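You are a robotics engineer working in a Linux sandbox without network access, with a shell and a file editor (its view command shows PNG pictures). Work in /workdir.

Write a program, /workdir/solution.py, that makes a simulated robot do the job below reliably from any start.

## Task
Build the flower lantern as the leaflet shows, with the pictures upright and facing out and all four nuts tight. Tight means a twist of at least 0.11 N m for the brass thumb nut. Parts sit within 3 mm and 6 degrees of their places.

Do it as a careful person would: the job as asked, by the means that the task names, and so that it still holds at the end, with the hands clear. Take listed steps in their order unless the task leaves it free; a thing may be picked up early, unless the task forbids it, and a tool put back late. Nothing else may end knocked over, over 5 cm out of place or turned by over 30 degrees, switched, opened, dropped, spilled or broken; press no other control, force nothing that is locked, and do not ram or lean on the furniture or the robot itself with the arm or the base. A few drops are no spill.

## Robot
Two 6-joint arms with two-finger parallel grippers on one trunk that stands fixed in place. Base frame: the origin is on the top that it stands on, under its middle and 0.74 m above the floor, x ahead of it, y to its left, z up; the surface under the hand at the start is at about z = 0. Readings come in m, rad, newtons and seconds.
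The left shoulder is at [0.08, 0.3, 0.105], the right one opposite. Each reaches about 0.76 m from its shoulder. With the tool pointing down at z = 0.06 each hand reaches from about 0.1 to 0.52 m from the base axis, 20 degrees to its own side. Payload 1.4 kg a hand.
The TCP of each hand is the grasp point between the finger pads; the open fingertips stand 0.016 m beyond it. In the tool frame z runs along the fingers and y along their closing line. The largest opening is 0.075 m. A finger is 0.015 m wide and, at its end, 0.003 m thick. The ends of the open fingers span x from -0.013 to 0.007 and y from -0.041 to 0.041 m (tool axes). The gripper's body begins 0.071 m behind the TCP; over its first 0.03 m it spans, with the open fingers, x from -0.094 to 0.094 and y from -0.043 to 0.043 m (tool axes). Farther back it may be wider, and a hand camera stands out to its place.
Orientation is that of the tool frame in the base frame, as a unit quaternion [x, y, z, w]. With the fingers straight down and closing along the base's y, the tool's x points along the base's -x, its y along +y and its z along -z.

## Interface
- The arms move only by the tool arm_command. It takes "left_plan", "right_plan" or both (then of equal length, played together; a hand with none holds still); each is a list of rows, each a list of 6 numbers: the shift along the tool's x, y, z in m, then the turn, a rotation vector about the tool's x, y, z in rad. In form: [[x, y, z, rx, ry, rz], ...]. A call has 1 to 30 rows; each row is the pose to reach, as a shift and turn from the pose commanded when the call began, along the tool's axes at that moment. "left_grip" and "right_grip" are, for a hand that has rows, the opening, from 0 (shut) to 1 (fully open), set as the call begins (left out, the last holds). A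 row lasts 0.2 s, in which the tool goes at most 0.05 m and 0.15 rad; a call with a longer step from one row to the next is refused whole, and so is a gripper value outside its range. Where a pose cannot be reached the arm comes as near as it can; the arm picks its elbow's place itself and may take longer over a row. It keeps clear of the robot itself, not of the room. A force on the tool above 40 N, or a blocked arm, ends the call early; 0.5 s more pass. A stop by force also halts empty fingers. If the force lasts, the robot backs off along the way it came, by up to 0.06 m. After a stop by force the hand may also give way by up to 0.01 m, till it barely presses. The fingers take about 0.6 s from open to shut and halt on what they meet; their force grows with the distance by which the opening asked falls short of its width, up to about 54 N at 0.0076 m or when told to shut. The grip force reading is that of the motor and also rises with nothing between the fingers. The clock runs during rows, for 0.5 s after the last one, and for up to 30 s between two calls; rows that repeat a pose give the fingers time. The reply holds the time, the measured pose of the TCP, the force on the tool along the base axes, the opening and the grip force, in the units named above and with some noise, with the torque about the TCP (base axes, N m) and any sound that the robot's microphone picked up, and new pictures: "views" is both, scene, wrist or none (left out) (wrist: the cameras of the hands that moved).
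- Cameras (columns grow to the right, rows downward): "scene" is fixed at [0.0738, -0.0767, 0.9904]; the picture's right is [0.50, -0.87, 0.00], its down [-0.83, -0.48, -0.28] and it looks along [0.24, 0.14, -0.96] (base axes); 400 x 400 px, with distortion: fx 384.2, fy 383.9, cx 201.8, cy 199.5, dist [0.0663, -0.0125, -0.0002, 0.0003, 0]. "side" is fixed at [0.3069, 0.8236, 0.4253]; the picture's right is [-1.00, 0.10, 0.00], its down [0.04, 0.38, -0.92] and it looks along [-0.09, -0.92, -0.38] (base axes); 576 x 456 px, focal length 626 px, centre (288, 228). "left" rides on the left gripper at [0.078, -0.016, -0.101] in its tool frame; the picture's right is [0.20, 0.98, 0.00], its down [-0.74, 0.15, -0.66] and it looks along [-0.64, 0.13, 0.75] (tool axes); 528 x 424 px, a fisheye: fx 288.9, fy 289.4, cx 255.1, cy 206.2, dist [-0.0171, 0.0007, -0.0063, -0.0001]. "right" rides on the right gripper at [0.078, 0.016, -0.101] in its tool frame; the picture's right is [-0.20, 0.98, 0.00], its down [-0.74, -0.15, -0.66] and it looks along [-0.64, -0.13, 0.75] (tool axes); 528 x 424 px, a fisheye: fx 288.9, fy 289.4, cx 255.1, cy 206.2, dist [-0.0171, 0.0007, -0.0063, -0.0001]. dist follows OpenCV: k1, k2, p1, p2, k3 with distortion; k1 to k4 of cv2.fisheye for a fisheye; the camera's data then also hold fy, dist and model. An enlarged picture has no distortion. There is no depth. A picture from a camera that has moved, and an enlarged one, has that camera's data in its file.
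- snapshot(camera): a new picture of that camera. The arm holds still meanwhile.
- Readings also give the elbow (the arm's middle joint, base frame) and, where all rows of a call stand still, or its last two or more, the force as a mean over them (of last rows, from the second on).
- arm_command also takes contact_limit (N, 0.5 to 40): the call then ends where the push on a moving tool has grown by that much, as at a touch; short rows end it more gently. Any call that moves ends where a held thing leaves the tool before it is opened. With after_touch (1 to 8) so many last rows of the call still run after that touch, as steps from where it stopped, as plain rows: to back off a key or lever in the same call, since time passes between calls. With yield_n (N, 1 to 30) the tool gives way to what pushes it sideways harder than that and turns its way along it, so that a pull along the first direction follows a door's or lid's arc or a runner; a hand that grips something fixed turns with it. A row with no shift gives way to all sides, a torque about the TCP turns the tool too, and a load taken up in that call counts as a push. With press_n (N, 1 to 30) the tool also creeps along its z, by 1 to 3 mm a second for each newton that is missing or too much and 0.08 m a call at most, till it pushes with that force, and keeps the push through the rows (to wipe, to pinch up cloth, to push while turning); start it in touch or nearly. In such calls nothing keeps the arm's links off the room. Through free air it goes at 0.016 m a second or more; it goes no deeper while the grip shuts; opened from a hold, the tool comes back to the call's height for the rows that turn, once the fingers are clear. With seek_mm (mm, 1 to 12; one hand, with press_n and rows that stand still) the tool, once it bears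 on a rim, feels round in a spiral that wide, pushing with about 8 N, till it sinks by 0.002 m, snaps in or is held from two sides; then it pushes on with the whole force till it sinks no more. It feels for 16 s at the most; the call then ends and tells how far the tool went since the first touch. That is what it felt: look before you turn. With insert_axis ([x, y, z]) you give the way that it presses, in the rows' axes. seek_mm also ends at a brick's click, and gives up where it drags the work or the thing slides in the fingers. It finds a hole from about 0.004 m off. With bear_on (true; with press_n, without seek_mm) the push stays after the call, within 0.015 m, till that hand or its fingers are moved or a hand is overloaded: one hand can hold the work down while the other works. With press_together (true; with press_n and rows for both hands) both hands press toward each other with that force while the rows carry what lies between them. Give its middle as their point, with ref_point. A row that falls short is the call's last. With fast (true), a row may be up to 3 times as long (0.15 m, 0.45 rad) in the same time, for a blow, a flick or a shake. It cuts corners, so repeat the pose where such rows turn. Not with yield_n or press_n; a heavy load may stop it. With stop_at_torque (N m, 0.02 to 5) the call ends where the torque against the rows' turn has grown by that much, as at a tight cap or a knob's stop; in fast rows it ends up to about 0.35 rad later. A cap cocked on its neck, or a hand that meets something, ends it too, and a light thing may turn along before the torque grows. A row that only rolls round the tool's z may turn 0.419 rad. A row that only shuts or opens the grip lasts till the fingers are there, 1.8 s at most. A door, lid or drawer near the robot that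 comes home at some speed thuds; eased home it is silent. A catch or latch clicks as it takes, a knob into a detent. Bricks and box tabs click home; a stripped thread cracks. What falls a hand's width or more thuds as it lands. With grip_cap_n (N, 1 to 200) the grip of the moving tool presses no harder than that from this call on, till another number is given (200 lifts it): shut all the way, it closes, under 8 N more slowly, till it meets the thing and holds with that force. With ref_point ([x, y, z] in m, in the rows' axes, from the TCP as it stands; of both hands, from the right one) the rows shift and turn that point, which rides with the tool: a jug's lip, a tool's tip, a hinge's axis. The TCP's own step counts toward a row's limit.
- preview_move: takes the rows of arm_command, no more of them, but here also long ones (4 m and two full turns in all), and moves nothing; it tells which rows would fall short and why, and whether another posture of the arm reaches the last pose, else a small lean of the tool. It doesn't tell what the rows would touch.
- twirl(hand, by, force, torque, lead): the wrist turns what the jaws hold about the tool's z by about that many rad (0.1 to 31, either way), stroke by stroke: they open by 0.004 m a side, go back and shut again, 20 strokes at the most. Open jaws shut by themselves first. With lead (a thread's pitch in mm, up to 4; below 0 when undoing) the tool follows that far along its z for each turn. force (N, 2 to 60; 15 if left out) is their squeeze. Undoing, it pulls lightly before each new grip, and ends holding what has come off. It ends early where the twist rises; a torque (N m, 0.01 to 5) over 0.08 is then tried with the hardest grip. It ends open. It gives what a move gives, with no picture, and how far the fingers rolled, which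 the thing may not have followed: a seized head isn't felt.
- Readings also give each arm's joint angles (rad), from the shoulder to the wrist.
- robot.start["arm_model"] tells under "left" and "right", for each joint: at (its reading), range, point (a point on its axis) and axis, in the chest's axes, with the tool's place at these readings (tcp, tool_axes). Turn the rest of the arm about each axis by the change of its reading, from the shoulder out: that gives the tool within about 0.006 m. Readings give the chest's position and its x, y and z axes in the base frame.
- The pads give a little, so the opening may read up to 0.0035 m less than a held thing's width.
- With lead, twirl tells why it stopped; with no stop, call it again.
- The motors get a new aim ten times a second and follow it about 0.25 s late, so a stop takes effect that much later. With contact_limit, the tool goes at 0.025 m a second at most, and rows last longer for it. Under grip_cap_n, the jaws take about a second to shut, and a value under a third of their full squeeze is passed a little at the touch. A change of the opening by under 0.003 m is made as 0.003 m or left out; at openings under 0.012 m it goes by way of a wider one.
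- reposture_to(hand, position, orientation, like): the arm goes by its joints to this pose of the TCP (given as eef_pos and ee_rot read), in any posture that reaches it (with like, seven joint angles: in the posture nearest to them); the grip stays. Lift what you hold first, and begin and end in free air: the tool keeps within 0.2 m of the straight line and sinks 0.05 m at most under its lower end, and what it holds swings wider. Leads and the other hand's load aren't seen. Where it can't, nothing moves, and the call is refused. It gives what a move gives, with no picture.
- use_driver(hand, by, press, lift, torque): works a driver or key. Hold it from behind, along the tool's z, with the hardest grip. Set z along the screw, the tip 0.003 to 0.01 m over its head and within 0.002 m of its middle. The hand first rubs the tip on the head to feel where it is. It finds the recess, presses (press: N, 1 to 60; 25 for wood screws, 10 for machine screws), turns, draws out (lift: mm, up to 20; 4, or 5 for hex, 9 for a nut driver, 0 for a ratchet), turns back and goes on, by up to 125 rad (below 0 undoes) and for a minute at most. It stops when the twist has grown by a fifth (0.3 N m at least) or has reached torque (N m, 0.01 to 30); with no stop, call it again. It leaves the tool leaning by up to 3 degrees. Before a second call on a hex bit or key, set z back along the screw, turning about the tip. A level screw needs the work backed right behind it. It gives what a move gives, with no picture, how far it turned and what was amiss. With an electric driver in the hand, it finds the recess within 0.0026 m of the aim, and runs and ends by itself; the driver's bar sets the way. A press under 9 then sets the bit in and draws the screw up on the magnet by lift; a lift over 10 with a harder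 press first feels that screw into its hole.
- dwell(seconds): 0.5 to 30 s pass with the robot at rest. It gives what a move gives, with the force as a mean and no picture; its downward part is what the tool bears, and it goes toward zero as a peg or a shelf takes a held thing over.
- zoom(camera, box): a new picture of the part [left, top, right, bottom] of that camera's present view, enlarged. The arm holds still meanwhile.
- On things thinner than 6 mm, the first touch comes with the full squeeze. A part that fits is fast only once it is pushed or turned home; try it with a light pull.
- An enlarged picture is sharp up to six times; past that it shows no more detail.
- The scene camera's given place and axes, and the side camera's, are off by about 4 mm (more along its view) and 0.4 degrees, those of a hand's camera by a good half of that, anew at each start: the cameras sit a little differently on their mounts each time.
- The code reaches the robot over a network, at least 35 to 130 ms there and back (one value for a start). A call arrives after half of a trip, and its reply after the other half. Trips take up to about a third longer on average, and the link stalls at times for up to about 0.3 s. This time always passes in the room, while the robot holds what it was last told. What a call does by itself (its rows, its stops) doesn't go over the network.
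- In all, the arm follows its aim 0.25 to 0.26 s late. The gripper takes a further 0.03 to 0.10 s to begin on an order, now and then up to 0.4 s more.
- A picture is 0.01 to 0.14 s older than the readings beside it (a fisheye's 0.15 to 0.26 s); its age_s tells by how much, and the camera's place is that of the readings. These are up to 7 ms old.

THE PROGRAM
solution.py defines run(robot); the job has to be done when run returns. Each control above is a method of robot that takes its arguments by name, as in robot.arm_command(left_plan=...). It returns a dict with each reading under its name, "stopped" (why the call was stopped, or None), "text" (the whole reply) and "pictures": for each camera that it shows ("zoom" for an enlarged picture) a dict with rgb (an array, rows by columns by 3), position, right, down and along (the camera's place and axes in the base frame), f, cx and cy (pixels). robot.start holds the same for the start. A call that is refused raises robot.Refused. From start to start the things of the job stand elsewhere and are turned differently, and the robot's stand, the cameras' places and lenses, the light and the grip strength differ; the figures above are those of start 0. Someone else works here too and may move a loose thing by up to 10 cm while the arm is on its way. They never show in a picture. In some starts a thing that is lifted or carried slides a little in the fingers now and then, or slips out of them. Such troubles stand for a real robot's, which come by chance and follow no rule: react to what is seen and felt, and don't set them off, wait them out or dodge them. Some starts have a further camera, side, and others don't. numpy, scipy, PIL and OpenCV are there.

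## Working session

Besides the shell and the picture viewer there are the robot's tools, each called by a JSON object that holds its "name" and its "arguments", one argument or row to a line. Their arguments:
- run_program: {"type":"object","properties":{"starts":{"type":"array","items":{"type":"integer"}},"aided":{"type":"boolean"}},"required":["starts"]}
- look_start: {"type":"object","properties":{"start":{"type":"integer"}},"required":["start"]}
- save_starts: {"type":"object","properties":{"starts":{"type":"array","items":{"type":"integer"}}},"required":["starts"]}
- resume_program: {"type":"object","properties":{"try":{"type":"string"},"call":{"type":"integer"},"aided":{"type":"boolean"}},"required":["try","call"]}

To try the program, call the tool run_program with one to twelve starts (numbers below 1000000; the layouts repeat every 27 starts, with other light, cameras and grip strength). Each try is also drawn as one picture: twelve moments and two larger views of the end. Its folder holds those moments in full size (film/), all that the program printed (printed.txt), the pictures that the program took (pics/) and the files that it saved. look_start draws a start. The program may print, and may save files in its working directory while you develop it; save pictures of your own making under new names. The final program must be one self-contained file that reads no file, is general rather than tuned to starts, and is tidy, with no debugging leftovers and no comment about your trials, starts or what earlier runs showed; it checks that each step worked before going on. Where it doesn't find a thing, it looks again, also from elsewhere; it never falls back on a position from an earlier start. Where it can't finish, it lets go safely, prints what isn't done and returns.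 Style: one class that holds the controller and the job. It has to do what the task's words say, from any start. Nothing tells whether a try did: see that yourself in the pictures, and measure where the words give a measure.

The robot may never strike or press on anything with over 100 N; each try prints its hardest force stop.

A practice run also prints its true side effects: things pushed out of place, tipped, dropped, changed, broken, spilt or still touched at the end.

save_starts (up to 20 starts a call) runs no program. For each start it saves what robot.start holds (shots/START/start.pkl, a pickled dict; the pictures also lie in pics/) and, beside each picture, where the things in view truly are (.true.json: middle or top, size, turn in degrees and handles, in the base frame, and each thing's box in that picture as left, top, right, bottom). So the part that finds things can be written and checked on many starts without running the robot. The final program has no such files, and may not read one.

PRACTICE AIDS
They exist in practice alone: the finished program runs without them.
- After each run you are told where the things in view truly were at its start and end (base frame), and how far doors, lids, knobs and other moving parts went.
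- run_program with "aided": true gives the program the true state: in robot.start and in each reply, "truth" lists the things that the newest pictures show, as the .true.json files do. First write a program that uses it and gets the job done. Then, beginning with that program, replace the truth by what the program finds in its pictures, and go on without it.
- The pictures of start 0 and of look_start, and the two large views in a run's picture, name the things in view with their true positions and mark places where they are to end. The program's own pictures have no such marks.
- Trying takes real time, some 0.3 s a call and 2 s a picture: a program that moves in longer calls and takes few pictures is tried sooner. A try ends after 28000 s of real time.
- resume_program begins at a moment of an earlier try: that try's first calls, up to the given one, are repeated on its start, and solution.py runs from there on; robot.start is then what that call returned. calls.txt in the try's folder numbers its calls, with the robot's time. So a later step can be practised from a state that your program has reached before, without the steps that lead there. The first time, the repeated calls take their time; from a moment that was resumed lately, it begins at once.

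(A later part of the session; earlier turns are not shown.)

```bash
cd /workdir/dev && cat p0_head.py p1_arm.py
```

```text
"""Builds the flower lantern: candle, posts, panels, top frame, nuts, roof.

The arms' readings are degrees off, so each hand camera is located on the grid of the cutting mat, and an
error model of each arm is learnt from that as the job goes on. Parts are located by fitting their edges in
enlarged pictures. All poses are 4 x 4 matrices in the base frame; a part's origin is the middle of its foot.
"""
import collections
import functools
import itertools
import time
from types import SimpleNamespace as Record

import cv2
import numpy as np
from scipy import ndimage
from scipy.sparse.csgraph import dijkstra
from scipy.spatial import ConvexHull, KDTree
from scipy.spatial.transform import Rotation

MM, DEG = 1e-3, np.pi / 180
X, Y, Z = np.eye(3)
HANDS = {"left": 1.0, "right": -1.0}

# The arm: shoulder, link lengths, joint ranges, and the gripper's offset from its roll axis.
FOOT, SHOULDER = np.array([0.06, 0.3, 0.105]), 0.02
UPPER, FORE, BEND = 0.264, np.hypot(0.245, 0.06), np.arctan2(0.06, 0.245)
WRIST, TOOL = 0.074, np.array([0.044, 0.0, 0.1662])
Q_MIN = np.array([-2.583, -1.5359, 0.48, -1.5359, 0.0349, -2.0595])
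Q_MAX = np.array([3.019, 2.0595, 3.0543, 1.5359, 3.1067, 2.0595])
LEVERS = np.array([0.45, 0.45, 0.35, 0.25, 0.2, 0.13])
FULL_OPENING, FINGER_END, ROOM = 0.075, 0.016, 0.012
STICTION, BACKLASH = np.array([4.0, 3.5, 4.0, 5.0, 4.0, 4.0]) * 1e-3, 0.05 * DEG
STIFFNESS = np.array([80.0, 80.0, 75.0, 12.0, 7.0, 5.0])

# An arm's error model, with the expected size of each term: the pose of its foot, each joint's offset, gain,
# backlash and passing play, the sag of the three pitch joints, and the pose of its camera on the mount.
FOOT_ERROR, OFFSET, GAIN, LASH, PLAY, SAG, MOUNT = [slice(a, b) for a, b in itertools.pairwise((0, 6, 12, 18, 24, 30, 33, 39))]
ERROR_SIZES = np.repeat([9 * MM, 0.8 * DEG, 1.8 * DEG, 0.007, 0.08 * DEG, 0.06 * DEG, 0.02, 2.5 * MM, 0.3 * DEG],
                        [3, 3, 6, 6, 6, 6, 3, 3, 3])
PARKED = np.array([-1.2, -0.5, 1.6, 1.4, np.pi / 2, 0.0])
Q_USUAL = np.array([0.0, 0.1, 1.5, 1.2, 1.57, 0.0])

# The mat, and the lines of its grid that are printed half a millimetre off the pitch.
MAT_HALF, MAT_TOP, PITCH = np.array([0.14, 0.31]), 0.009, 0.02
LEAFLET_GAP, LEAFLET_LEAN, CLUTTER = 0.015, 30 * DEG, 0.08
ODD_LINES = ([-1, 6], [-14, -13, -1, 1, 3, 8, 13, 14])

# The kit.
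BASE, PLATE, POCKET, POCKET_FLOOR, RECESS, RECESS_FLOOR = 0.13, 0.0219, 0.0192, 0.016, 0.0201, 0.0165
SPAN, ROD, THREAD, ROD_TOP = 0.09, 0.00235, 0.118, 0.135
POST, POST_H, GROOVE, CORE, BORE = 0.018, 0.102, 0.0044, 0.01, 0.003
PANEL, PANEL_T, PANEL_H, STAND_H = 0.079, 0.003, 0.095, 0.014
RACKS = {"panel leaning back in its stand": -3 * DEG, "panel leaning forward in its stand": 3 * DEG}
FRAME, FRAME_T, WINDOW, HOLE = 0.1201, 0.0079, 0.056, 0.00315
NUT, NUT_H, NUT_FLAT, NUT_CH, NUT_BORE, COLLAR, COLLAR_H = 0.0091, 0.014, 0.00795, 0.013, 0.0028, 0.006, 0.004
NUT_MIDDLE, NUT_START, THREAD_PITCH = 0.0084, 0.005, 0.0008
CANDLE, CANDLE_H = 0.0191, 0.0412
ROOF, LIP, LIP_H, EAVES, KNOB, KNOB_FOOT, ROOF_H = 0.0657, 0.054, 0.006, 0.0096, 0.008, 0.029, 0.041


def turn(vector):
    return cv2.Rodrigues(np.array(vector, float))[0]


def pose(position=(0, 0, 0), rotation=None):
    matrix = np.eye(4)
    matrix[:3, 3] = position
    if rotation is not None:
        matrix[:3, :3] = turn(rotation) if np.ndim(rotation) == 1 else rotation
    return matrix


def spin(axis, angles):
    """Turns about the x, y or z axis (0, 1, 2), one for each angle."""
    i, j = (axis + 1) % 3, (axis + 2) % 3
    matrix = np.tile(np.eye(4), (*np.shape(angles), 1, 1))
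    matrix[..., i, i] = matrix[..., j, j] = np.cos(angles)
    matrix[..., j, i], matrix[..., i, j] = np.sin(angles), -np.sin(angles)
    return matrix


def leaning(position, heading, lean):
    """The tool with its fingers down, leaning toward a heading; its camera is then behind it."""
    return pose(position) @ spin(2, heading) @ spin(1, np.pi - lean)


def inverse(a):
    return np.linalg.inv(a)


def place(a, points):
    return np.asarray(points, float) @ a[:3, :3].T + a[:3, 3]


def nudge(a, step):
    """Shifts a pose and turns it about its own origin, both along the base axes."""
    return pose(a[:3, 3] + step[:3], turn(step[3:]) @ a[:3, :3])


def gap(a, b):
    """The step that nudges pose a onto pose b."""
    return np.r_[b[:3, 3] - a[:3, 3], Rotation.from_matrix(b[:3, :3] @ a[:3, :3].T).as_rotvec()]


def line(a, b, shift=0.01, angle=0.1):
    """The poses on the straight way from a to b, a left out, at most a shift and an angle apart."""
    step = gap(a, b)
    count = int(max(np.linalg.norm(step[:3]) / shift, np.linalg.norm(step[3:]) / angle)) + 1
    return np.array([nudge(a, step * (i + 1) / count) for i in range(count)])


def unit(v):
    return v / (np.linalg.norm(v, axis=-1, keepdims=True) + 1e-12)


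def wrap(angle, period=2 * np.pi):
    return (angle + period / 2) % period - period / 2


def yaw_of(a):
    return np.arctan2(a[1, 0] - a[0, 1], a[0, 0] + a[1, 1])


def tilt_of(a):
    return np.arccos(np.clip(a[2, 2], -1, 1))


def level(a):
    return pose(a[:3, 3], Z * yaw_of(a))


def spread(shift, angle, axes=None):
    """The covariance of a pose from standard deviations along and about the given axes."""
    axes = np.kron(np.eye(2), np.eye(3) if axes is None else axes[:3, :3])
    return axes @ np.diag(np.r_[np.ones(3) * shift, np.ones(3) * angle] ** 2) @ axes.T


def flat(shift, angle):
    """The covariance of the pose of something that stands level at a known height."""
    return spread([shift, shift, 0.15 * MM], [0.06 * DEG, 0.06 * DEG, angle])


def carried(cov, arm):
    """The covariance of a pose that rides, at the end of a lever arm, on a pose with the given covariance."""
    lever = np.eye(6)
    lever[:3, 3:] = np.cross(arm, np.eye(3))
    return lever @ cov @ lever.T


def square(side, at=(0, 0), other=None):
    return np.array([[1, 1], [-1, 1], [-1, -1], [1, -1]]) * [side / 2, (other or side) / 2] + at


def circle(radius, at=(0, 0), count=24):
    angles = np.arange(count) * 2 * np.pi / count
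    return np.c_[np.cos(angles), np.sin(angles)] * radius + at


def prism(polygon, z0, z1):
    return np.array([[*corner, z] for corner in polygon for z in (z0, z1)])


def solid(corners):
    """The planes of the convex hull of some corners."""
    return np.unique(ConvexHull(corners).equations.round(6), axis=0)


def dots(corners, spacing=0.005):
    """Points all over the convex hull of some corners."""
    points = []
    for a, b, c in corners[ConvexHull(corners).simplices]:
        a, b, c = min((a, b, c), (b, c, a), (c, a, b), key=lambda t: np.linalg.norm(t[1] - t[2]))
        u, v = [np.linspace(0, 1, int(np.linalg.norm(d) / spacing * 2) + 2) for d in (b - a, c - b)]
        points.append((a + u[:, None, None] * (b - a + v[:, None] * (c - b))).reshape(-1, 3))
    points = np.concatenate(points)
    points = points[np.argsort(-np.linalg.norm(points - corners.mean(0), axis=1))]
    return points[np.unique(np.round(points / spacing), axis=0, return_index=True)[1]]


def body(bodies, **more):
    """A rigid body made of convex solids, each given by its corners."""
    return Record(corners=np.concatenate(bodies), solids=[solid(corners) for corners in bodies],
                  dots=np.concatenate([dots(corners) for corners in bodies]), **more)


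def edge(a, b, face_a, face_b, rounding=0.0, spacing=0.004):
    """Samples of an edge between two faces: point, tangent, both normals and the rounding radius."""
    a, b = np.array(a, float), np.array(b, float)
    count = int(np.linalg.norm(b - a) / spacing + 0.37) + 1
    return [np.r_[a + (b - a) * (i + 0.5) / count, unit(b - a), face_a, face_b, rounding] for i in range(count)]


def rim(polygon, z, face=Z, wall=True, rounding=0.0, spacing=0.004):
    """The edges between a level face and a wall; where one of them is left out, they show with the other."""
    rows = []
    for a, b in zip(polygon, np.roll(polygon, -1, axis=0)):
        side = unit(np.cross([*(b - a), 0], Z))
        rows += edge([*a, z], [*b, z], side if face is None else face, side if wall else face, rounding, spacing)
    return rows


def block(polygon, z0, z1, rounding=0.0, spacing=0.004):
    """All edges of an upright prism."""
    rows = rim(polygon, z1, Z, True, rounding, spacing) + rim(polygon, z0, -Z, True, rounding, spacing)
    for a, b, c in zip(np.roll(polygon, 1, axis=0), polygon, np.roll(polygon, -1, axis=0)):
        sides = unit(np.cross([[*(b - a), 0], [*(c - b), 0]], Z))
        rows += edge([*b, z0], [*b, z1], *sides, rounding, spacing)
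    return rows


def barrel(radius, z0, z1, at=(0, 0), spacing=0.004):
    """The two outlines of an upright cylinder: its axis, rounded by its radius."""
    return [row for side in (1, -1) for row in edge([*at, z0], [*at, z1], 0 * Z, side * Z, radius, spacing)]


def kit_shapes():
    """For each kind of part: its edge samples and the convex solids that it fills."""
    rods = square(SPAN)
    base = block(square(BASE), 0, PLATE, 0.4 * MM, 0.008) + rim(circle(RECESS), PLATE, wall=False, spacing=1)
    for at in rods:
        base += rim(square(POCKET, at), PLATE, wall=False, spacing=0.006)
        base += barrel(ROD, THREAD + MM, ROD_TOP - 2 * MM, at, 0.002) + barrel(ROD, PLATE + 0.01, THREAD, at, 0.012)
        base += rim(circle(ROD - MM, at, 8), ROD_TOP, wall=False)

    post = rim(circle(BORE, count=12), POST_H, wall=False)
    far, near, core = POST / 2, GROOVE / 2, CORE / 2
    for quarter in range(4):
        r = turn(Z * quarter * np.pi / 2)
        u, v = r[:, 0], r[:, 1]
        post += edge(far * (u + v), far * (u + v) + POST_H * Z, u, v, 0.5 * MM, 0.006)
        for side in (v, -v):
            lip, corner = far * u + near * side, far * (u + side)
            post += edge(lip, lip + POST_H * Z, u, u, 0.0, 0.01)
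            post += edge(lip, corner, u, -Z, 0.5 * MM, 0.002)
            post += edge(lip + POST_H * Z, corner + POST_H * Z, u, Z, 0.5 * MM, 0.002)
            post += edge(lip + POST_H * Z, core * u + near * side + POST_H * Z, Z, Z, 0.0, 0.003)
        post += edge(core * u - near * v + POST_H * Z, core * u + near * v + POST_H * Z, Z, Z, 0.0, 0.003)

    frame = block(square(FRAME), 0, FRAME_T, 0.4 * MM, 0.006) + rim(square(WINDOW), FRAME_T, wall=False, spacing=0.006)
    for at in rods:
        frame += rim(circle(HOLE, at, 12), FRAME_T, wall=False)
    arm, width = (FRAME + WINDOW) / 4, (FRAME - WINDOW) / 2
    bars = [square(width, (s * arm, 0), FRAME) for s in (1, -1)] + [square(FRAME, (0, s * arm), width) for s in (1, -1)]

    nut = rim(circle(NUT_FLAT), NUT_H, wall=False) + rim(circle(NUT_BORE, count=16), NUT_H, wall=False)
    nut += rim(circle(NUT - 0.1 * MM), NUT_CH, None) + rim(circle(NUT), COLLAR_H, -Z)
    nut += barrel(NUT + 0.1 * MM, COLLAR_H, NUT_CH, spacing=0.0015)
    nut += rim(circle(NUT_BORE, count=16), 0, -Z, wall=False) + rim(circle(COLLAR), 0, -Z) + barrel(COLLAR, 0, COLLAR_H, spacing=0.0015)

    candle = rim(circle(CANDLE, count=32), CANDLE_H, rounding=1.5 * MM) + rim(circle(CANDLE, count=32), 0, -Z, rounding=MM)
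    candle += barrel(CANDLE, 0.003, CANDLE_H - 0.003, spacing=0.003)

    roof = rim(square(ROOF), EAVES, rounding=0.4 * MM) + rim(square(ROOF), LIP_H, -Z, rounding=0.4 * MM)
    roof += rim(circle(KNOB), ROOF_H, rounding=1.5 * MM) + barrel(KNOB, KNOB_FOOT + MM, ROOF_H - 2 * MM, spacing=0.0015)

    sheet = square(PANEL, other=PANEL_T)
    panel = block(sheet, 0, PANEL_H, 0.2 * MM)
    for end, (z, face) in itertools.product((1, -1), ((0, -Z), (PANEL_H, Z))):
        panel += edge([end * PANEL / 2, -MM, z], [end * PANEL / 2, MM, z], end * X, face, 0.2 * MM, 0.14 * MM)
    parts = dict(
        base=(base, [prism(square(BASE), 0, PLATE)] + [prism(circle(ROD, at, 6), PLATE, ROD_TOP) for at in rods]),
        post=(post, [prism(square(POST), 0, POST_H)]),
        panel=(panel, [prism(sheet, 0, PANEL_H)]),
        frame=(frame, [prism(bar, 0, FRAME_T) for bar in bars]),
        nut=(nut, [prism(circle(NUT, count=12), COLLAR_H, NUT_H), prism(circle(COLLAR, count=8), 0, COLLAR_H)]),
        candle=(candle, [prism(circle(CANDLE, count=10), 0, CANDLE_H), prism(square(0.008), CANDLE_H, 0.061)]),
        roof=(roof, [np.r_[prism(square(ROOF), LIP_H, EAVES), prism(square(LIP), 0, MM), prism(square(0.02), 0.02, 0.023)],
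                     prism(circle(KNOB, count=8), 0.023, ROOF_H)]))
    stand = square(0.09, other=0.022)
    parts["stand"] = (block(stand, 0, STAND_H), [prism(stand, 0, STAND_H)])
    for name, lean in RACKS.items():
        rows, tilt = np.array([row for row in panel if row[2] > STAND_H + MM]), spin(0, lean)[:3, :3].T
        rows[:, :12] = rows[:, :12] @ np.kron(np.eye(4), tilt)
        parts[name] = (parts["stand"][0] + list(rows), parts["stand"][1] + [prism(sheet, 0, PANEL_H) @ tilt])
    parts["peg"] = (barrel(0.002, 0, 0.01), [prism(circle(0.003, count=4), 0, 0.012)])
    rails = [square(0.008, (s * SPAN / 2, 0), 0.14) for s in (1, -1)]
    parts["rails"] = (rim(rails[0], 0.009) + rim(rails[1], 0.009), [prism(rail, 0, 0.0085) for rail in rails])
    return {kind: body(bodies, edges=np.array(rows)) for kind, (rows, bodies) in parts.items()}


@functools.lru_cache(maxsize=None)
def gripper_shape(side, opening_mm):
    """The hand in its tool frame: the fingers' ends, their roots, rail, motors, camera and strut."""
    def slab(x0, x1, y0, y1, z):
        return [[x, y, z] for x in (x0, x1) for y in (y0, y1)]

    half, eye = opening_mm / 2, -18 * side
    ends = [slab(-5.5, 7, s * half, s * (half + 2.5), 16) + slab(-33, 7, s * half, s * (half + 6.5), -12) for s in (1, -1)]
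    roots = [end[4:] + slab(-96, 8, s * (half + 1), s * (half + 24), -50) + slab(-96, 8, s * half, s * (half + 25), -69)
             for s, end in zip((1, -1), ends)]
    rest = [slab(-97, 8, -38, 38, -58) + slab(-97, 8, -43, 43, -72) + slab(-97, 8, -43, 43, -86),
            np.r_[prism(circle(31, (-44, 0), 8), -140, -86), slab(-93, -70, -25, 25, -108)],
            prism(circle(88, (-44, 0), 8), -230, -136),
            slab(70, 104, eye - 15, eye + 15, -112) + slab(86, 90, eye - 15, eye + 15, -129) + slab(84, 94, eye - 15, eye + 15, -95),
            slab(-14, -13, -6, 6, -117) + slab(-14, -13, -6, 6, -127) + slab(75, 76, eye - 5, eye + 5, -108) + slab(75, 76, eye - 5, eye + 5, -118)]
    bodies = [np.array(corners) * MM for corners in ends + roots + rest]
    return Record(corners=np.concatenate(bodies), solids=[solid(corners) for corners in bodies])


SHAPES = kit_shapes()
MAT_SPOTS = np.array([[x, y, 0] for x in np.arange(-0.13, 0.135, 0.02) for y in np.arange(-0.29, 0.295, 0.02)])
TABLE_SPOTS = np.array([[x, y, 0] for x in np.arange(-0.35, 0.155, 0.02) for y in np.arange(-0.47, 0.475, 0.02)])
MAT_EDGES = np.array(rim(square(2 * MAT_HALF[0], other=2 * MAT_HALF[1]), 0, None, spacing=0.008))
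POLE = dots(np.r_[prism(circle(0.05, (-0.005, 0), 8), 0, 0.05), prism(circle(0.03, (-0.08, 0), 8), 0.35, 0.4)], 0.015)


def resting(kind, tilt):
< truncated lines 308-376 >
...of its edges is met; an arm is known after so many views of the grid.
SEEN, ANCHORS = 0.45, 7

# So many steps may be spent on getting one more part in place.
ATTEMPTS = 12

# A nut is tight from 0.11 N m. The twist felt at the wrist also holds the friction of wrist and thread.
TWIST_AIM, TWIST_ENOUGH = 0.235, 0.185
STROKE_STEPS = np.array([0.075, 0.075, 0.1, 0.14, 0.14, 0.39])


class Trouble(Exception):
    """A step that did not work out, and the thing, if any, that has to be searched for."""

    def __init__(self, what, lost=None):
        super().__init__(what)
        self.lost = lost


class LanternBuilder:
    """The controller of both arms, and the job."""

    def __init__(self, robot):
        self.robot, self.rng = robot, np.random.default_rng(0)
        self.things = [Record(kind=kind, shape=SHAPES[kind], pose=np.eye(4), state="lost", seat=None, twist=0.0)
                       for kind, count in COUNTS.items() for _ in range(count)]
        self.mat, self.base = None, self.things[0]
        self.views, self.unseen, self.ceiling = [], None, np.zeros((0, 3))
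        self.stopped, self.working, self.steered = None, None, False
        self.arms = {}
        for name, side in HANDS.items():
            lens = self.make_view(name, robot.start["pictures"][name])
            self.arms[name] = Record(name=name, side=side, lens=lens, q=None, lash=np.zeros(6), bias=np.zeros(6),
                                     error=np.zeros(len(ERROR_SIZES)), cov=np.diag(ERROR_SIZES ** 2),
                                     anchors=0, looks=0, green=None, held=None, in_hand=None, in_eye=None, width=FULL_OPENING)
        self.take_readings(robot.start)
        for arm in self.arms.values():
            arm.command, arm.mount = arm.read, inverse(arm.read) @ arm.lens.read

    # ------------------------------------------------------------------ kinematics and the arms' errors

    @staticmethod
    def forward(arm, q):
        """The tool's poses for joint angles."""
        q, s = np.moveaxis(q, -1, 0), arm.side
        return (pose(FOOT * [1, s, 1]) @ spin(2, -s * q[0]) @ pose(X * SHOULDER) @ spin(1, q[1]) @ pose(Z * UPPER)
                @ spin(1, q[2] - BEND) @ pose(Z * FORE) @ spin(1, q[3] + BEND) @ pose(Z * WRIST)
                @ spin(0, -s * (q[4] - np.pi / 2)) @ spin(2, -s * q[5]) @ pose(TOOL))

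    @staticmethod
    def joints(arm, tools):
        """The joint angles for tool poses; beyond the arm's reach, the elbow's is out of range."""
        s = arm.side
        x, y, z = np.moveaxis(tools[..., :3, 3] - tools[..., :3, :3] @ TOOL - FOOT * [1, s, 1], -1, 0)
        swing = np.arctan2(y, x)
        rest = spin(2, -swing) @ tools
        pitch, sway = np.arctan2(rest[..., 0, 2], rest[..., 2, 2]) % (2 * np.pi), -np.arcsin(np.clip(rest[..., 1, 2], -1, 1))
        rest = spin(0, -sway) @ spin(1, -pitch) @ rest
        out, up = np.hypot(x, y) - SHOULDER - WRIST * np.sin(pitch), z - WRIST * np.cos(pitch)
        elbow = np.arccos(np.clip((out ** 2 + up ** 2 - UPPER ** 2 - FORE ** 2) / (2 * UPPER * FORE), -1, 1))
        shoulder = np.arctan2(out, up) - np.arctan2(FORE * np.sin(elbow), UPPER + FORE * np.cos(elbow))
        elbow = elbow + BEND
        return np.stack([-s * swing, shoulder, elbow, pitch - shoulder - elbow, np.pi / 2 - s * sway,
                         -s * np.arctan2(rest[..., 1, 0], rest[..., 0, 0])], -1)

    @staticmethod
    def slack(q):
        return np.minimum(q - Q_MIN, Q_MAX - q).min(-1)

    @staticmethod
    def joint_error(arm, q, error):
        pitches = np.cumsum(q[..., 1:4], -1) - [0, BEND, 0]
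        levers = np.cumsum((np.sin(pitches) * [UPPER, FORE, 0.15])[..., ::-1], -1)[..., ::-1]
        total = error[OFFSET] + error[GAIN] * (q - Q_USUAL) + error[LASH] * arm.lash + error[PLAY]
        total[..., 1:4] += error[SAG] * (levers - [0.3, 0.27, 0.03])
        return total

    @staticmethod
    def foot_error(arm, error):
        foot = FOOT * [1, arm.side, 1]
        return pose(foot + error[FOOT_ERROR][:3], error[FOOT_ERROR][3:]) @ pose(-foot)

    def tool(self, arm, q=None, error=None):
        """Where the tool truly is, now or at other readings."""
        q, error = arm.q if q is None else q, arm.error if error is None else error
        return self.foot_error(arm, error) @ self.forward(arm, q + self.joint_error(arm, q, error))

    def eye(self, arm, error=None):
        """Where a hand's camera truly is."""
        error = arm.error if error is None else error
        return self.tool(arm, error=error) @ arm.mount @ pose(error[MOUNT][:3], error[MOUNT][3:])

    def aim(self, arm, tools):
        """The readings at which the tool truly has these poses."""
        q = self.joints(arm, inverse(self.foot_error(arm, arm.error)) @ tools)
        return q - self.joint_error(arm, q - self.joint_error(arm, q, arm.error), arm.error)

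    def eye_slope(self, arm):
        eye = self.eye(arm)
        return np.array([gap(eye, self.eye(arm, arm.error + step)) for step in 1e-5 * np.eye(len(arm.error))]).T / 1e-5

    def eye_cov(self, arm):
        slope = self.eye_slope(arm)
        return slope @ arm.cov @ slope.T

    def learn(self, arm, eye, information):
        """Updates an arm's error model with a measured pose of its camera (an iterated Kalman step)."""
        before, noise = arm.error, inverse(information + np.eye(6)) + spread(0.05 * MM, 0.02 * DEG)
        for _ in range(2):
            slope = self.eye_slope(arm)
            gain = arm.cov @ slope.T @ inverse(slope @ arm.cov @ slope.T + noise)
            arm.error = before + gain @ (gap(self.eye(arm), eye) + slope @ (arm.error - before))
        cov = arm.cov - gain @ slope @ arm.cov
        arm.cov = (cov + cov.T) / 2

    def set_reading(self, arm, read):
        """Takes a new reading of the tool; the joints' play is forgotten as they move."""
        arm.read, q = read, self.joints(arm, read)
        if arm.q is not None:
            keep = np.ones(len(arm.error))
            keep[PLAY] = np.exp(-np.maximum(abs(q - arm.q) - 0.001, 0) / 0.15 - 0.002)
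            arm.error = arm.error * keep
            arm.cov = arm.cov * np.outer(keep, keep) + np.diag((1 - keep ** 2) * ERROR_SIZES ** 2)
            arm.lash = np.clip(arm.lash + (q - arm.q) / np.maximum(-arm.error[LASH], BACKLASH), -1, 1)
        arm.q = q

    # ------------------------------------------------------------------ moving

    def take_readings(self, reply):
        self.stopped = reply.get("stopped")
        for name, arm in self.arms.items():
            self.set_reading(arm, pose(reply[name + "_eef_pos"], Rotation.from_quat(reply[name + "_ee_rot"]).as_matrix()))
            arm.opening, arm.force, arm.torque = (np.array(reply[f"{name}_{key}"]) for key in ("opening", "contact_force", "torque"))

    def send(self, arm, reads, width=None, **options):
        """Commands a row of poses, given as readings. Returns whether the robot went through with them."""
        if width is not None:
            arm.width = min(width, FULL_OPENING)
            options[arm.name + "_grip"] = arm.width / FULL_OPENING
        for first in range(0, len(reads), 30):
            steps = inverse(arm.command) @ reads[first:first + 30]
            rows = np.c_[steps[:, :3, 3], Rotation.from_matrix(steps[:, :3, :3]).as_rotvec()]
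            self.take_readings(self.robot.arm_command(**{arm.name + "_plan": rows.tolist()}, **options))
            if self.stopped:
                arm.command, arm.bias = arm.read, np.zeros(6)
                return False
            arm.command = reads[first:first + 30][-1]
        return True

    def follow(self, arm, corners, stride=0.045, hold=1, **options):
        """Moves along straight lines between joint angles, in rows no longer than a stride."""
        path, most = [self.joints(arm, arm.command)], 0.435 if options.get("fast") else 0.135
        for corner in corners:
            count = 1
            while True:
                leg = np.linspace(path[-1], corner, count + 1)
                reads = self.forward(arm, leg)
                turns = Rotation.from_matrix(reads[:-1, :3, :3].transpose(0, 2, 1) @ reads[1:, :3, :3]).magnitude()
                longest = max(np.linalg.norm(np.diff(reads[:, :3, 3], axis=0), axis=1).max() / stride, turns.max() / most)
                if longest <= 1:
                    break
                count = max(count + 1, int(count * longest))
            path += list(leg[1:])
        return self.send(arm, self.forward(arm, np.array(path[1:] + path[-1:] * hold)), **options)

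    def glide(self, arm, *targets, stride=0.015, lead=1.0, **options):
        """Moves the tool along straight lines, leading each joint by what its backlash and friction hold back."""
        stops = [self.tool(arm), *targets]
        path = self.aim(arm, np.concatenate([line(a, b, stride, 0.11) for a, b in itertools.pairwise(stops)]))
        if self.slack(path).min() < -0.004:
            raise Trouble("a pose is out of reach")
        way = np.tanh((np.diff(np.r_[[arm.q], path], axis=0) * (len(path) / 0.0015)) ** 3)
        arm.goal = path[-1] + (arm.lash - way[-1]) * arm.error[LASH]
        path += (arm.lash - way) * arm.error[LASH] + lead * STICTION * way + arm.bias
        return self.follow(arm, np.clip(path, Q_MIN, Q_MAX), **options)

    def settle(self, arm, target, within, points=((0, 0, 0),), axes=np.eye(4), tries=10):
        """Repeats a move till some points of the tool frame are in place, within a length along each axis.

        Returns whether they came near, and were not held up by something.
        """
        def miss():
            return np.linalg.norm((place(self.tool(arm), points) - place(target, points)) @ axes[:3, :3] / within, axis=1).max()

        bias = arm.bias
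        for attempt in range(tries):
            if miss() < 1 + attempt / tries:
                return True
            self.glide(arm, target, lead=0.6, hold=0)
            arm.bias = np.clip(arm.bias + 0.3 * np.clip(arm.goal - arm.q, -0.005, 0.005), -0.02, 0.02)
        if miss() > 3:
            arm.bias = bias
        return miss() <= 3

    def grip(self, arm, width, force=200, rows=2):
        """Opens or shuts the fingers where they are."""
        self.send(arm, np.array([arm.command] * rows), width, grip_cap_n=force)

    # ------------------------------------------------------------------ keeping clear

    def floor(self, points):
        """The height of the mat, or of the bare top, under some points."""
        return MAT_TOP * (abs(place(inverse(self.mat), points)[..., :2]) < MAT_HALF).all(-1)

    def obstacles(self, skip=()):
        """Points on everything that stands in the way."""
        clouds = [place(thing.pose, thing.shape.dots) for thing in self.things
                  if thing.state not in ("held", "lost") and not any(thing is other for other in skip)]
        return np.concatenate(clouds + [POLE, self.ceiling])

    def clearance(self, parts, cloud, floor=True):
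        """The least distance of shapes, each at a row of poses, from a cloud of points, the floor and the leaflet."""
        least = 0.03
        for shape, poses in parts:
            corners = shape.corners @ poses[:, :3, :3].transpose(0, 2, 1) + poses[:, None, :3, 3]
            on_mat = place(inverse(self.mat), corners)
            over = (abs(on_mat[..., :2]) < MAT_HALF + 0.003).all(-1)
            leaflet = (MAT_HALF[0] + LEAFLET_GAP - on_mat[..., 0]) * np.cos(LEAFLET_LEAN) + corners[..., 2] * np.sin(LEAFLET_LEAN)
            least = min(least, leaflet.min(), (corners[..., 2] - over * MAT_TOP).min() + (0.002 if floor else 0.03))
            for at, low, high in zip(poses, corners.min(1) - least, corners.max(1) + least):
                near = cloud[((cloud > low) & (cloud < high)).all(1)]
                if len(near):
                    local = np.c_[(near - at[:3, 3]) @ at[:3, :3], np.ones(len(near))].T
                    least = min(least, *((planes @ local).max(0).min() for planes in shape.solids))
                if least < 0:
                    return least
        return least

    def hand_clearance(self, arm, tools, cloud, width=None):
        """The clearance of a hand at a row of poses, with what it holds unless another opening is given."""
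        parts = [(gripper_shape(arm.side, round((arm.opening if width is None else width) / MM)), tools)]
        if arm.held and width is None:
            parts.append((arm.held.shape, tools @ arm.in_hand))
        return self.clearance(parts, cloud)

    def route(self, arm, goal, width):
        """The corners of the shortest way to some joint angles through a roadmap, keeping clear of everything."""
        ends, cloud = np.array([arm.q, goal]), self.obstacles()
        heights = np.array([0.02, 0.04, 0.07, 0.1, 0.14, 0.2])
        raised = self.aim(arm, np.concatenate([pose(Z * height) @ self.tool(arm, ends) for height in heights]))
        swung = np.concatenate([ends - np.eye(6)[1] * height / 0.33 for height in heights])
        scattered = np.repeat(swung, 8, axis=0) + self.rng.normal(size=(8 * len(swung), 6)) * [0.12, 0.1, 0.15, 0.2, 0.15, 0.2]
        between = np.r_[raised, swung, scattered]
        between = np.r_[ends, between[self.slack(between) > 0.01]]
        room = np.array([self.hand_clearance(arm, self.tool(arm, q)[None], cloud, width) for q in between])
        for margin in (0.014, 0.005):
            nodes = between[np.r_[True, True, room[2:] > margin]]
            enough = np.r_[np.minimum(room[:2] - 0.001, margin), np.full(len(nodes) - 2, margin)]
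            lengths, free = np.linalg.norm((nodes[:, None] - nodes) * LEVERS, axis=2) + 0.02, set()

            def is_free(i, j):
                tools = self.tool(arm, np.linspace(nodes[i], nodes[j], int(lengths[i, j] / 0.008)))
                return all(self.hand_clearance(arm, tools[k::6], cloud, width) >= min(enough[i], enough[j])
                           for k in (3, 0, 5, 2, 4, 1) if k < len(tools))

            for _ in range(400):
                before, way = dijkstra(lengths, indices=1, return_predecessors=True)[1], [0]
                if before[0] < 0:
                    break
                while way[-1] != 1:
                    way.append(before[way[-1]])
                for i, j in itertools.pairwise(way):
                    if (i, j) not in free and not is_free(i, j):
                        lengths[i, j] = lengths[j, i] = 0
                        break
                    free.add((i, j))
                else:
                    return nodes[way[1:]]
        raise Trouble(f"the {arm.name} hand finds no free way")

    def travel(self, arm, target, width=None):
        """Goes to a pose round everything that stands in the way."""
        goal = self.aim(arm, target)
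        if self.slack(goal) < 0:
            raise Trouble("a pose is out of reach")
        if not self.follow(arm, self.route(arm, goal, width) + arm.bias, width=width):
            raise Trouble(f"the {arm.name} hand was stopped on its way")
```

{"name": "run_program", "arguments": {
  "starts": [108,110,116,128,130,118],
  "aided": true
}}

```text
start 108: the program ran to its end; ended at 982 s after 725 calls; force stops 0; side effects: none; picture: runs/027_start108/film.png
truly, at the start (base frame, m): lantern base middle [0.346, 0.104, 0.077], turned -176.0 degrees; battery candle middle [0.256, -0.071, 0.04], turned -7.0 degrees; grooved corner post middle [0.219, 0.225, 0.06], turned -90.0 degrees; grooved corner post middle [0.283, 0.225, 0.06], turned -90.0 degrees; grooved corner post middle [0.347, 0.225, 0.06], turned -90.0 degrees; grooved corner post middle [0.411, 0.225, 0.06], turned -90.0 degrees; flower panel middle [0.222, 0.325, 0.056], turned -90.0 degrees; flower panel middle [0.286, 0.325, 0.056], turned -90.0 degrees; flower panel middle [0.35, 0.325, 0.056], turned -90.0 degrees; flower panel middle [0.414, 0.325, 0.056], turned -90.0 degrees; lantern top frame middle [0.375, -0.06, 0.022], turned -90.0 degrees; lantern roof middle [0.087, -0.068, 0.021], turned -180.0 degrees; brass thumb nut middle [0.444, 0.078, 0.016], turned 75.0 degrees; brass thumb nut middle [0.271, -0.149, 0.016], turned 145.0 degrees; brass thumb nut middle [0.211, -0.01, 0.016], turned 90.0 degrees; brass thumb nut middle [0.224, -0.163, 0.016], turned 119.0 degrees
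truly, at the end (base frame, m): lantern base middle [0.302, 0.115, 0.077], turned -122.0 degrees; battery candle middle [0.302, 0.115, 0.056], turned 66.0 degrees; grooved corner post middle [0.288, 0.177, 0.076], turned -32.0 degrees; grooved corner post middle [0.239, 0.101, 0.076], turned -32.0 degrees; grooved corner post middle [0.316, 0.053, 0.076], turned -122.0 degrees; grooved corner post middle [0.364, 0.129, 0.076], turned -32.0 degrees; flower panel middle [0.264, 0.139, 0.079], turned -123.0 degrees; flower panel middle [0.278, 0.077, 0.079], turned -31.0 degrees; flower panel middle [0.34, 0.091, 0.079], turned 58.0 degrees; flower panel middle [0.326, 0.152, 0.079], turned 148.0 degrees; lantern top frame middle [0.302, 0.115, 0.131], turned -123.0 degrees; lantern roof middle [0.301, 0.115, 0.148], turned -122.0 degrees; brass thumb nut middle [0.316, 0.053, 0.142], turned 95.0 degrees; brass thumb nut middle [0.364, 0.129, 0.142], turned 143.0 degrees; brass thumb nut middle [0.287, 0.177, 0.142], turned 85.0 degrees; brass thumb nut middle [0.239, 0.101, 0.142], turned 133.0 degrees
The lantern is built.
982 s

start 110: the program ran to its end; ended at 685 s after 501 calls; force stops 0; side effects: none; picture: runs/027_start110/film.png
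truly, at the start (base frame, m): lantern base middle [0.365, 0.065, 0.077], turned -111.0 degrees; battery candle middle [0.393, -0.214, 0.04], turned -180.0 degrees; grooved corner post middle [0.269, 0.175, 0.06], turned -90.0 degrees; grooved corner post middle [0.333, 0.175, 0.06], turned -90.0 degrees; grooved corner post middle [0.397, 0.175, 0.06], turned -90.0 degrees; grooved corner post middle [0.461, 0.175, 0.06], turned -90.0 degrees; flower panel middle [0.272, 0.275, 0.056], turned -90.0 degrees; flower panel middle [0.336, 0.275, 0.056], turned -90.0 degrees; flower panel middle [0.4, 0.275, 0.056], turned -90.0 degrees; flower panel middle [0.464, 0.275, 0.056], turned -90.0 degrees; lantern top frame middle [0.425, -0.11, 0.022], turned -90.0 degrees; lantern roof middle [0.257, -0.167, 0.03], turned 145.0 degrees; brass thumb nut middle [0.313, -0.06, 0.016], turned 90.0 degrees; brass thumb nut middle [0.5, 0.012, 0.016], turned -56.0 degrees; brass thumb nut middle [0.261, -0.06, 0.016], turned 90.0 degrees; brass thumb nut middle [0.308, -0.289, 0.007], turned 154.0 degrees
truly, at the end (base frame, m): lantern base middle [0.365, 0.078, 0.077], turned 153.0 degrees; battery candle middle [0.365, 0.078, 0.056], turned 93.0 degrees; grooved corner post middle [0.346, 0.139, 0.076], turned 153.0 degrees; grooved corner post middle [0.425, 0.098, 0.076], turned 153.0 degrees; grooved corner post middle [0.384, 0.017, 0.076], turned 155.0 degrees; grooved corner post middle [0.304, 0.059, 0.076], turned 152.0 degrees; flower panel middle [0.404, 0.057, 0.079], turned 63.0 degrees; flower panel middle [0.325, 0.099, 0.079], turned -119.0 degrees; flower panel middle [0.344, 0.038, 0.079], turned -28.0 degrees; flower panel middle [0.465, 0.275, 0.056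], turned -90.0 degrees; lantern top frame middle [0.425, -0.11, 0.022], turned -90.0 degrees; lantern roof middle [0.257, -0.167, 0.03], turned 145.0 degrees; brass thumb nut middle [0.313, -0.06, 0.016], turned 90.0 degrees; brass thumb nut middle [0.5, 0.012, 0.016], turned -56.0 degrees; brass thumb nut middle [0.261, -0.06, 0.016], turned 90.0 degrees; brass thumb nut middle [0.308, -0.289, 0.007], turned 154.0 degrees
Trying again: the panel is not where it was
Trying again: the panel is not where it was
Trying again: the panel is not where it was
Trying again: the panel is not where it was
Trying again: the panel is not where it was
Trying again: the panel is not where it was
Trying again: the panel is not where it was
Trying again: the panel is not where it was
Trying again: the panel is not where it was
Trying again: the panel is not where it was
Trying again: the panel is not where it was
Trying again: the panel is not where it was
Trying again: the panel is not where it was
Trying again: the panel is not where it was
Trying again: the panel is not where it was
Giving up: the same step keeps failing
Not done: panel, frame, nut, roof
685 s

start 116: the program ran to its end; ended at 1411 s after 868 calls; force stops 0; side effects: none; picture: runs/027_start116/film.png
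truly, at the start (base frame, m): lantern base middle [0.366, -0.249, 0.077], turned -93.0 degrees; battery candle middle [0.36, -0.505, 0.04], turned 123.0 degrees; grooved corner post middle [0.271, -0.12, 0.06], turned -91.0 degrees; grooved corner post middle [0.335, -0.121, 0.06], turned -91.0 degrees; grooved corner post middle [0.399, -0.122, 0.06], turned -91.0 degrees; grooved corner post middle [0.463, -0.123, 0.06], turned -91.0 degrees; flower panel middle [0.275, -0.02, 0.056], turned -91.0 degrees; flower panel middle [0.339, -0.021, 0.056], turned -91.0 degrees; flower panel middle [0.403, -0.022, 0.056], turned -91.0 degrees; flower panel middle [0.467, -0.023, 0.056], turned -91.0 degrees; lantern top frame middle [0.453, -0.398, 0.022], turned -95.0 degrees; lantern roof middle [0.257, -0.57, 0.027], turned 24.0 degrees; brass thumb nut middle [0.477, -0.299, 0.016], turned -75.0 degrees; brass thumb nut middle [0.328, -0.435, 0.016], turned -109.0 degrees; brass thumb nut middle [0.285, -0.352, 0.016], turned 59.0 degrees; brass thumb nut middle [0.227, -0.447, 0.016], turned -155.0 degrees
truly, at the end (base frame, m): lantern base middle [0.338, -0.216, 0.077], turned 35.0 degrees; battery candle middle [0.337, -0.216, 0.056], turned -35.0 degrees; grooved corner post middle [0.35, -0.153, 0.076], turned 35.0 degrees; grooved corner post middle [0.401, -0.228, 0.076], turned 35.0 degrees; grooved corner post middle [0.276, -0.204, 0.076], turned 35.0 degrees; grooved corner post middle [0.326, -0.279, 0.076], turned 34.0 degrees; flower panel middle [0.301, -0.241, 0.079], turned -56.0 degrees; flower panel middle [0.363, -0.254, 0.079], turned 35.0 degrees; flower panel middle [0.375, -0.191, 0.079], turned 125.0 degrees; flower panel middle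 [0.312, -0.179, 0.079], turned -145.0 degrees; lantern top frame middle [0.339, -0.217, 0.131], turned -55.0 degrees; lantern roof middle [0.338, -0.216, 0.148], turned 125.0 degrees; brass thumb nut middle [0.401, -0.227, 0.142], turned -101.0 degrees; brass thumb nut middle [0.349, -0.153, 0.142], turned -87.0 degrees; brass thumb nut middle [0.327, -0.279, 0.142], turned 20.0 degrees; brass thumb nut middle [0.275, -0.205, 0.142], turned -117.0 degrees
The lantern is built.
1411 s

start 128: the program ran to its end; ended at 1616 s after 1212 calls; force stops 3, the hardest at 52 N; side effects: tee basket was pushed out of place; picture: runs/027_start128/film.png
truly, at the start (base frame, m): lantern base middle [0.365, 0.1, 0.077], turned -90.0 degrees; battery candle middle [0.475, 0.042, 0.04], turned -15.0 degrees; grooved corner post middle [0.269, 0.225, 0.06], turned -90.0 degrees; grooved corner post middle [0.333, 0.225, 0.06], turned -90.0 degrees; grooved corner post middle [0.397, 0.225, 0.06], turned -90.0 degrees; grooved corner post middle [0.461, 0.225, 0.06], turned -90.0 degrees; flower panel middle [0.272, 0.325, 0.056], turned -90.0 degrees; flower panel middle [0.336, 0.325, 0.056], turned -90.0 degrees; flower panel middle [0.4, 0.325, 0.056], turned -90.0 degrees; flower panel middle [0.464, 0.325, 0.056], turned -90.0 degrees; lantern top frame middle [0.449, -0.163, 0.017], turned 88.0 degrees; lantern roof middle [0.207, -0.082, 0.026], turned -11.0 degrees; brass thumb nut middle [0.442, -0.064, 0.016], turned 135.0 degrees; brass thumb nut middle [0.299, -0.146, 0.016], turned 7.0 degrees; brass thumb nut middle [0.258, 0.018, 0.016], turned -114.0 degrees; brass thumb nut middle [0.287, -0.247, 0.007], turned -3.0 degrees
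truly, at the end (base frame, m): lantern base middle [0.337, 0.115, 0.077], turned -80.0 degrees; battery candle middle [0.337, 0.115, 0.056], turned -21.0 degrees; grooved corner post middle [0.374, 0.168, 0.076], turned -82.0 degrees; grooved corner post middle [0.285, 0.152, 0.076], turned -81.0 degrees; grooved corner post middle [0.389, 0.078, 0.076], turned -80.0 degrees; grooved corner post middle [0.3, 0.063, 0.076], turned -79.0 degrees; flower panel middle [0.329, 0.159, 0.079], turned -170.0 degrees; flower panel middle [0.345, 0.07, 0.079], turned 9.0 degrees; flower panel middle [0.381, 0.122, 0.079], turned 100.0 degrees; flower panel middle [0.292, 0.107, 0.079], turned -81.0 degrees; lantern top frame middle [0.337, 0.115, 0.131], turned 99.0 degrees; lantern roof middle [0.163, -0.04, 0.025], turned -6.0 degrees; brass thumb nut middle [0.388, -0.043, 0.017], turned 73.0 degrees; brass thumb nut middle [0.285, 0.152, 0.142], turned -51.0 degrees; brass thumb nut middle [0.374, 0.167, 0.142], turned 116.0 degrees; brass thumb nut middle [0.314, -0.253, 0.007], turned -21.0 degrees
Trying again: the nut lies otherwise than it seemed
Trying again: the nut lies otherwise than it seemed
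Trying again: the nut is not in the fingers
Trying again: the nut is not in the fingers
Trying again: the nut is not in the fingers
Trying again: the nut is not in the fingers
Trying again: the nut is not in the fingers
Trying again: the nut is not in the fingers
Trying again: the nut is not in the fingers
Trying again: the nut is not in the fingers
Trying again: the lantern is not where it was
Trying again: the nut is not where it was
Trying again: the right hand was stopped on its way
Trying again: the right hand was stopped on its way
Trying again: the nut is not in the fingers
Trying again: the nut is not in the fingers
Trying again: the right hand was stopped on its way
Trying again: the nut is not in the fingers
Trying again: the nut is not in the fingers
Trying again: the lantern is not where it was
Trying again: the lantern's base is not found
Trying again: the nut is not in the fingers
Trying again: the nut is not where it was
Giving up: the same step keeps failing
Not done: nut, roof
1616 s

start 130: the program ran to its end; ended at 2082 s after 1476 calls; force stops 2, the hardest at 50 N; side effects: none; picture: runs/027_start130/film.png
truly, at the start (base frame, m): lantern base middle [0.393, -0.142, 0.077], turned 24.0 degrees; battery candle middle [0.483, -0.414, 0.04], turned 131.0 degrees; grooved corner post middle [0.269, -0.025, 0.06], turned -90.0 degrees; grooved corner post middle [0.333, -0.025, 0.06], turned -90.0 degrees; grooved corner post middle [0.397, -0.025, 0.06], turned -90.0 degrees; grooved corner post middle [0.461, -0.025, 0.06], turned -90.0 degrees; flower panel middle [0.272, 0.075, 0.056], turned -90.0 degrees; flower panel middle [0.336, 0.075, 0.056], turned -90.0 degrees; flower panel middle [0.4, 0.075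, 0.056], turned -90.0 degrees; flower panel middle [0.464, 0.075, 0.056], turned -90.0 degrees; lantern top frame middle [0.425, -0.31, 0.022], turned -90.0 degrees; lantern roof middle [0.239, -0.387, 0.03], turned 57.0 degrees; brass thumb nut middle [0.362, -0.41, 0.016], turned 132.0 degrees; brass thumb nut middle [0.328, -0.299, 0.016], turned 151.0 degrees; brass thumb nut middle [0.267, -0.216, 0.016], turned 169.0 degrees; brass thumb nut middle [0.296, -0.478, 0.008], turned 172.0 degrees
truly, at the end (base frame, m): lantern base middle [0.464, -0.072, 0.077], turned 130.0 degrees; battery candle middle [0.465, -0.072, 0.056], turned -131.0 degrees; grooved corner post middle [0.527, -0.078, 0.076], turned -49.0 degrees; grooved corner post middle [0.458, -0.136, 0.076], turned -50.0 degrees; grooved corner post middle [0.47, -0.009, 0.076], turned 38.0 degrees; grooved corner post middle [0.4, -0.066, 0.076], turned 40.0 degrees; flower panel middle [0.43, -0.101, 0.079], turned -50.0 degrees; flower panel middle [0.494, -0.107, 0.079], turned 40.0 degrees; flower panel middle [0.435, -0.038, 0.079], turned -140.0 degrees; flower panel middle [0.499, -0.043, 0.079], turned 130.0 degrees; lantern top frame middle [0.464, -0.072, 0.131], turned -50.0 degrees; lantern roof middle [0.308, -0.362, 0.03], turned 57.0 degrees; brass thumb nut middle [0.528, -0.078, 0.142], turned 100.0 degrees; brass thumb nut middle [0.458, -0.136, 0.142], turned 102.0 degrees; brass thumb nut middle [0.47, -0.009, 0.142], turned 154.0 degrees; brass thumb nut middle [0.401, -0.067, 0.142], turned 150.0 degrees
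Trying again: the panel is not where it was
Trying again: the panel is not where it was
Trying again: the panel is not where it was
Trying again: the panel is not where it was
Trying again: the panel is not where it was
Trying again: the panel is not where it was
Trying again: the panel is not where it was
Trying again: the panel is not where it was
Trying again: the panel is not where it was
Trying again: a nut has left the fingers
Trying again: a nut has left the fingers
Trying again: a nut has left the fingers
Trying again: a nut has left the fingers
Trying again: a nut has left the fingers
Trying again: a nut has left the fingers
Trying again: a nut has left the fingers
Trying again: a nut has left the fingers
Trying again: a nut has left the fingers
Trying again: a nut has left the fingers
Trying again: the roof is not in the fingers
Trying again: the roof is not in the fingers
Trying again: the roof is not in the fingers
Trying again: the right hand was stopped on its way
Trying again: the lantern is not where it was
Trying again: the lantern's base is not found
Trying again: the lantern's base is not found
Trying again: the lantern is not where it was
Trying again: the roof is not seen in the fingers
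Trying again: the roof is not in the fingers
Trying again: the roof is not in the fingers
Giving up: the same step keeps failing
Not done: roof
2082 s

start 118: the program ran to its end; ended at 1118 s after 778 calls; force stops 0; side effects: none; picture: runs/027_start118/film.png
truly, at the start (base frame, m): lantern base middle [0.365, -0.25, 0.077], turned -90.0 degrees; battery candle middle [0.379, -0.523, 0.04], turned 61.0 degrees; grooved corner post middle [0.269, -0.125, 0.06], turned -90.0 degrees; grooved corner post middle [0.333, -0.125, 0.06], turned -90.0 degrees; grooved corner post middle [0.397, -0.125, 0.06], turned -90.0 degrees; grooved corner post middle [0.461, -0.125, 0.06], turned -90.0 degrees; flower panel middle [0.272, -0.025, 0.056], turned -90.0 degrees; flower panel middle [0.336, -0.025, 0.056], turned -90.0 degrees; flower panel middle [0.4, -0.025, 0.056], turned -90.0 degrees; flower panel middle [0.464, -0.025, 0.056], turned -90.0 degrees; lantern top frame middle [0.46, -0.406, 0.022], turned 79.0 degrees; lantern roof middle [0.284, -0.474, 0.03], turned -177.0 degrees; brass thumb nut middle [0.472, -0.276, 0.016], turned 97.0 degrees; brass thumb nut middle [0.33, -0.398, 0.016], turned -172.0 degrees; brass thumb nut middle [0.274, -0.362, 0.016], turned 144.0 degrees; brass thumb nut middle [0.193, -0.534, 0.007], turned 62.0 degrees
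truly, at the end (base frame, m): lantern base middle [0.323, -0.23, 0.077], turned 37.0 degrees; battery candle middle [0.323, -0.23, 0.056], turned -112.0 degrees; grooved corner post middle [0.387, -0.239, 0.076], turned 38.0 degrees; grooved corner post middle [0.333, -0.167, 0.076], turned 36.0 degrees; grooved corner post middle [0.261, -0.22, 0.076], turned 37.0 degrees; grooved corner post middle [0.314, -0.294, 0.076], turned 37.0 degrees; flower panel middle [0.287, -0.256, 0.079], turned -54.0 degrees; flower panel middle [0.35, -0.267, 0.079], turned 37.0 degrees; flower panel middle [0.36, -0.204, 0.079], turned 127.0 degrees; flower panel middle [0.296, -0.194, 0.079], turned -144.0 degrees; lantern top frame middle [0.323, -0.23, 0.131], turned 127.0 degrees; lantern roof middle [0.323, -0.23, 0.148], turned -143.0 degrees; brass thumb nut middle [0.314, -0.293, 0.142], turned 10.0 degrees; brass thumb nut middle [0.332, -0.167, 0.142], turned 172.0 degrees; brass thumb nut middle [0.26, -0.221, 0.142], turned 161.0 degrees; brass thumb nut middle [0.386, -0.239, 0.142], turned -88.0 degrees
Trying again: the panel is not where it was
Trying again: the nut is not where it was
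Trying again: the nut lies otherwise than it seemed
Trying again: the roof is not where it was
The lantern is built.
1118 s
```

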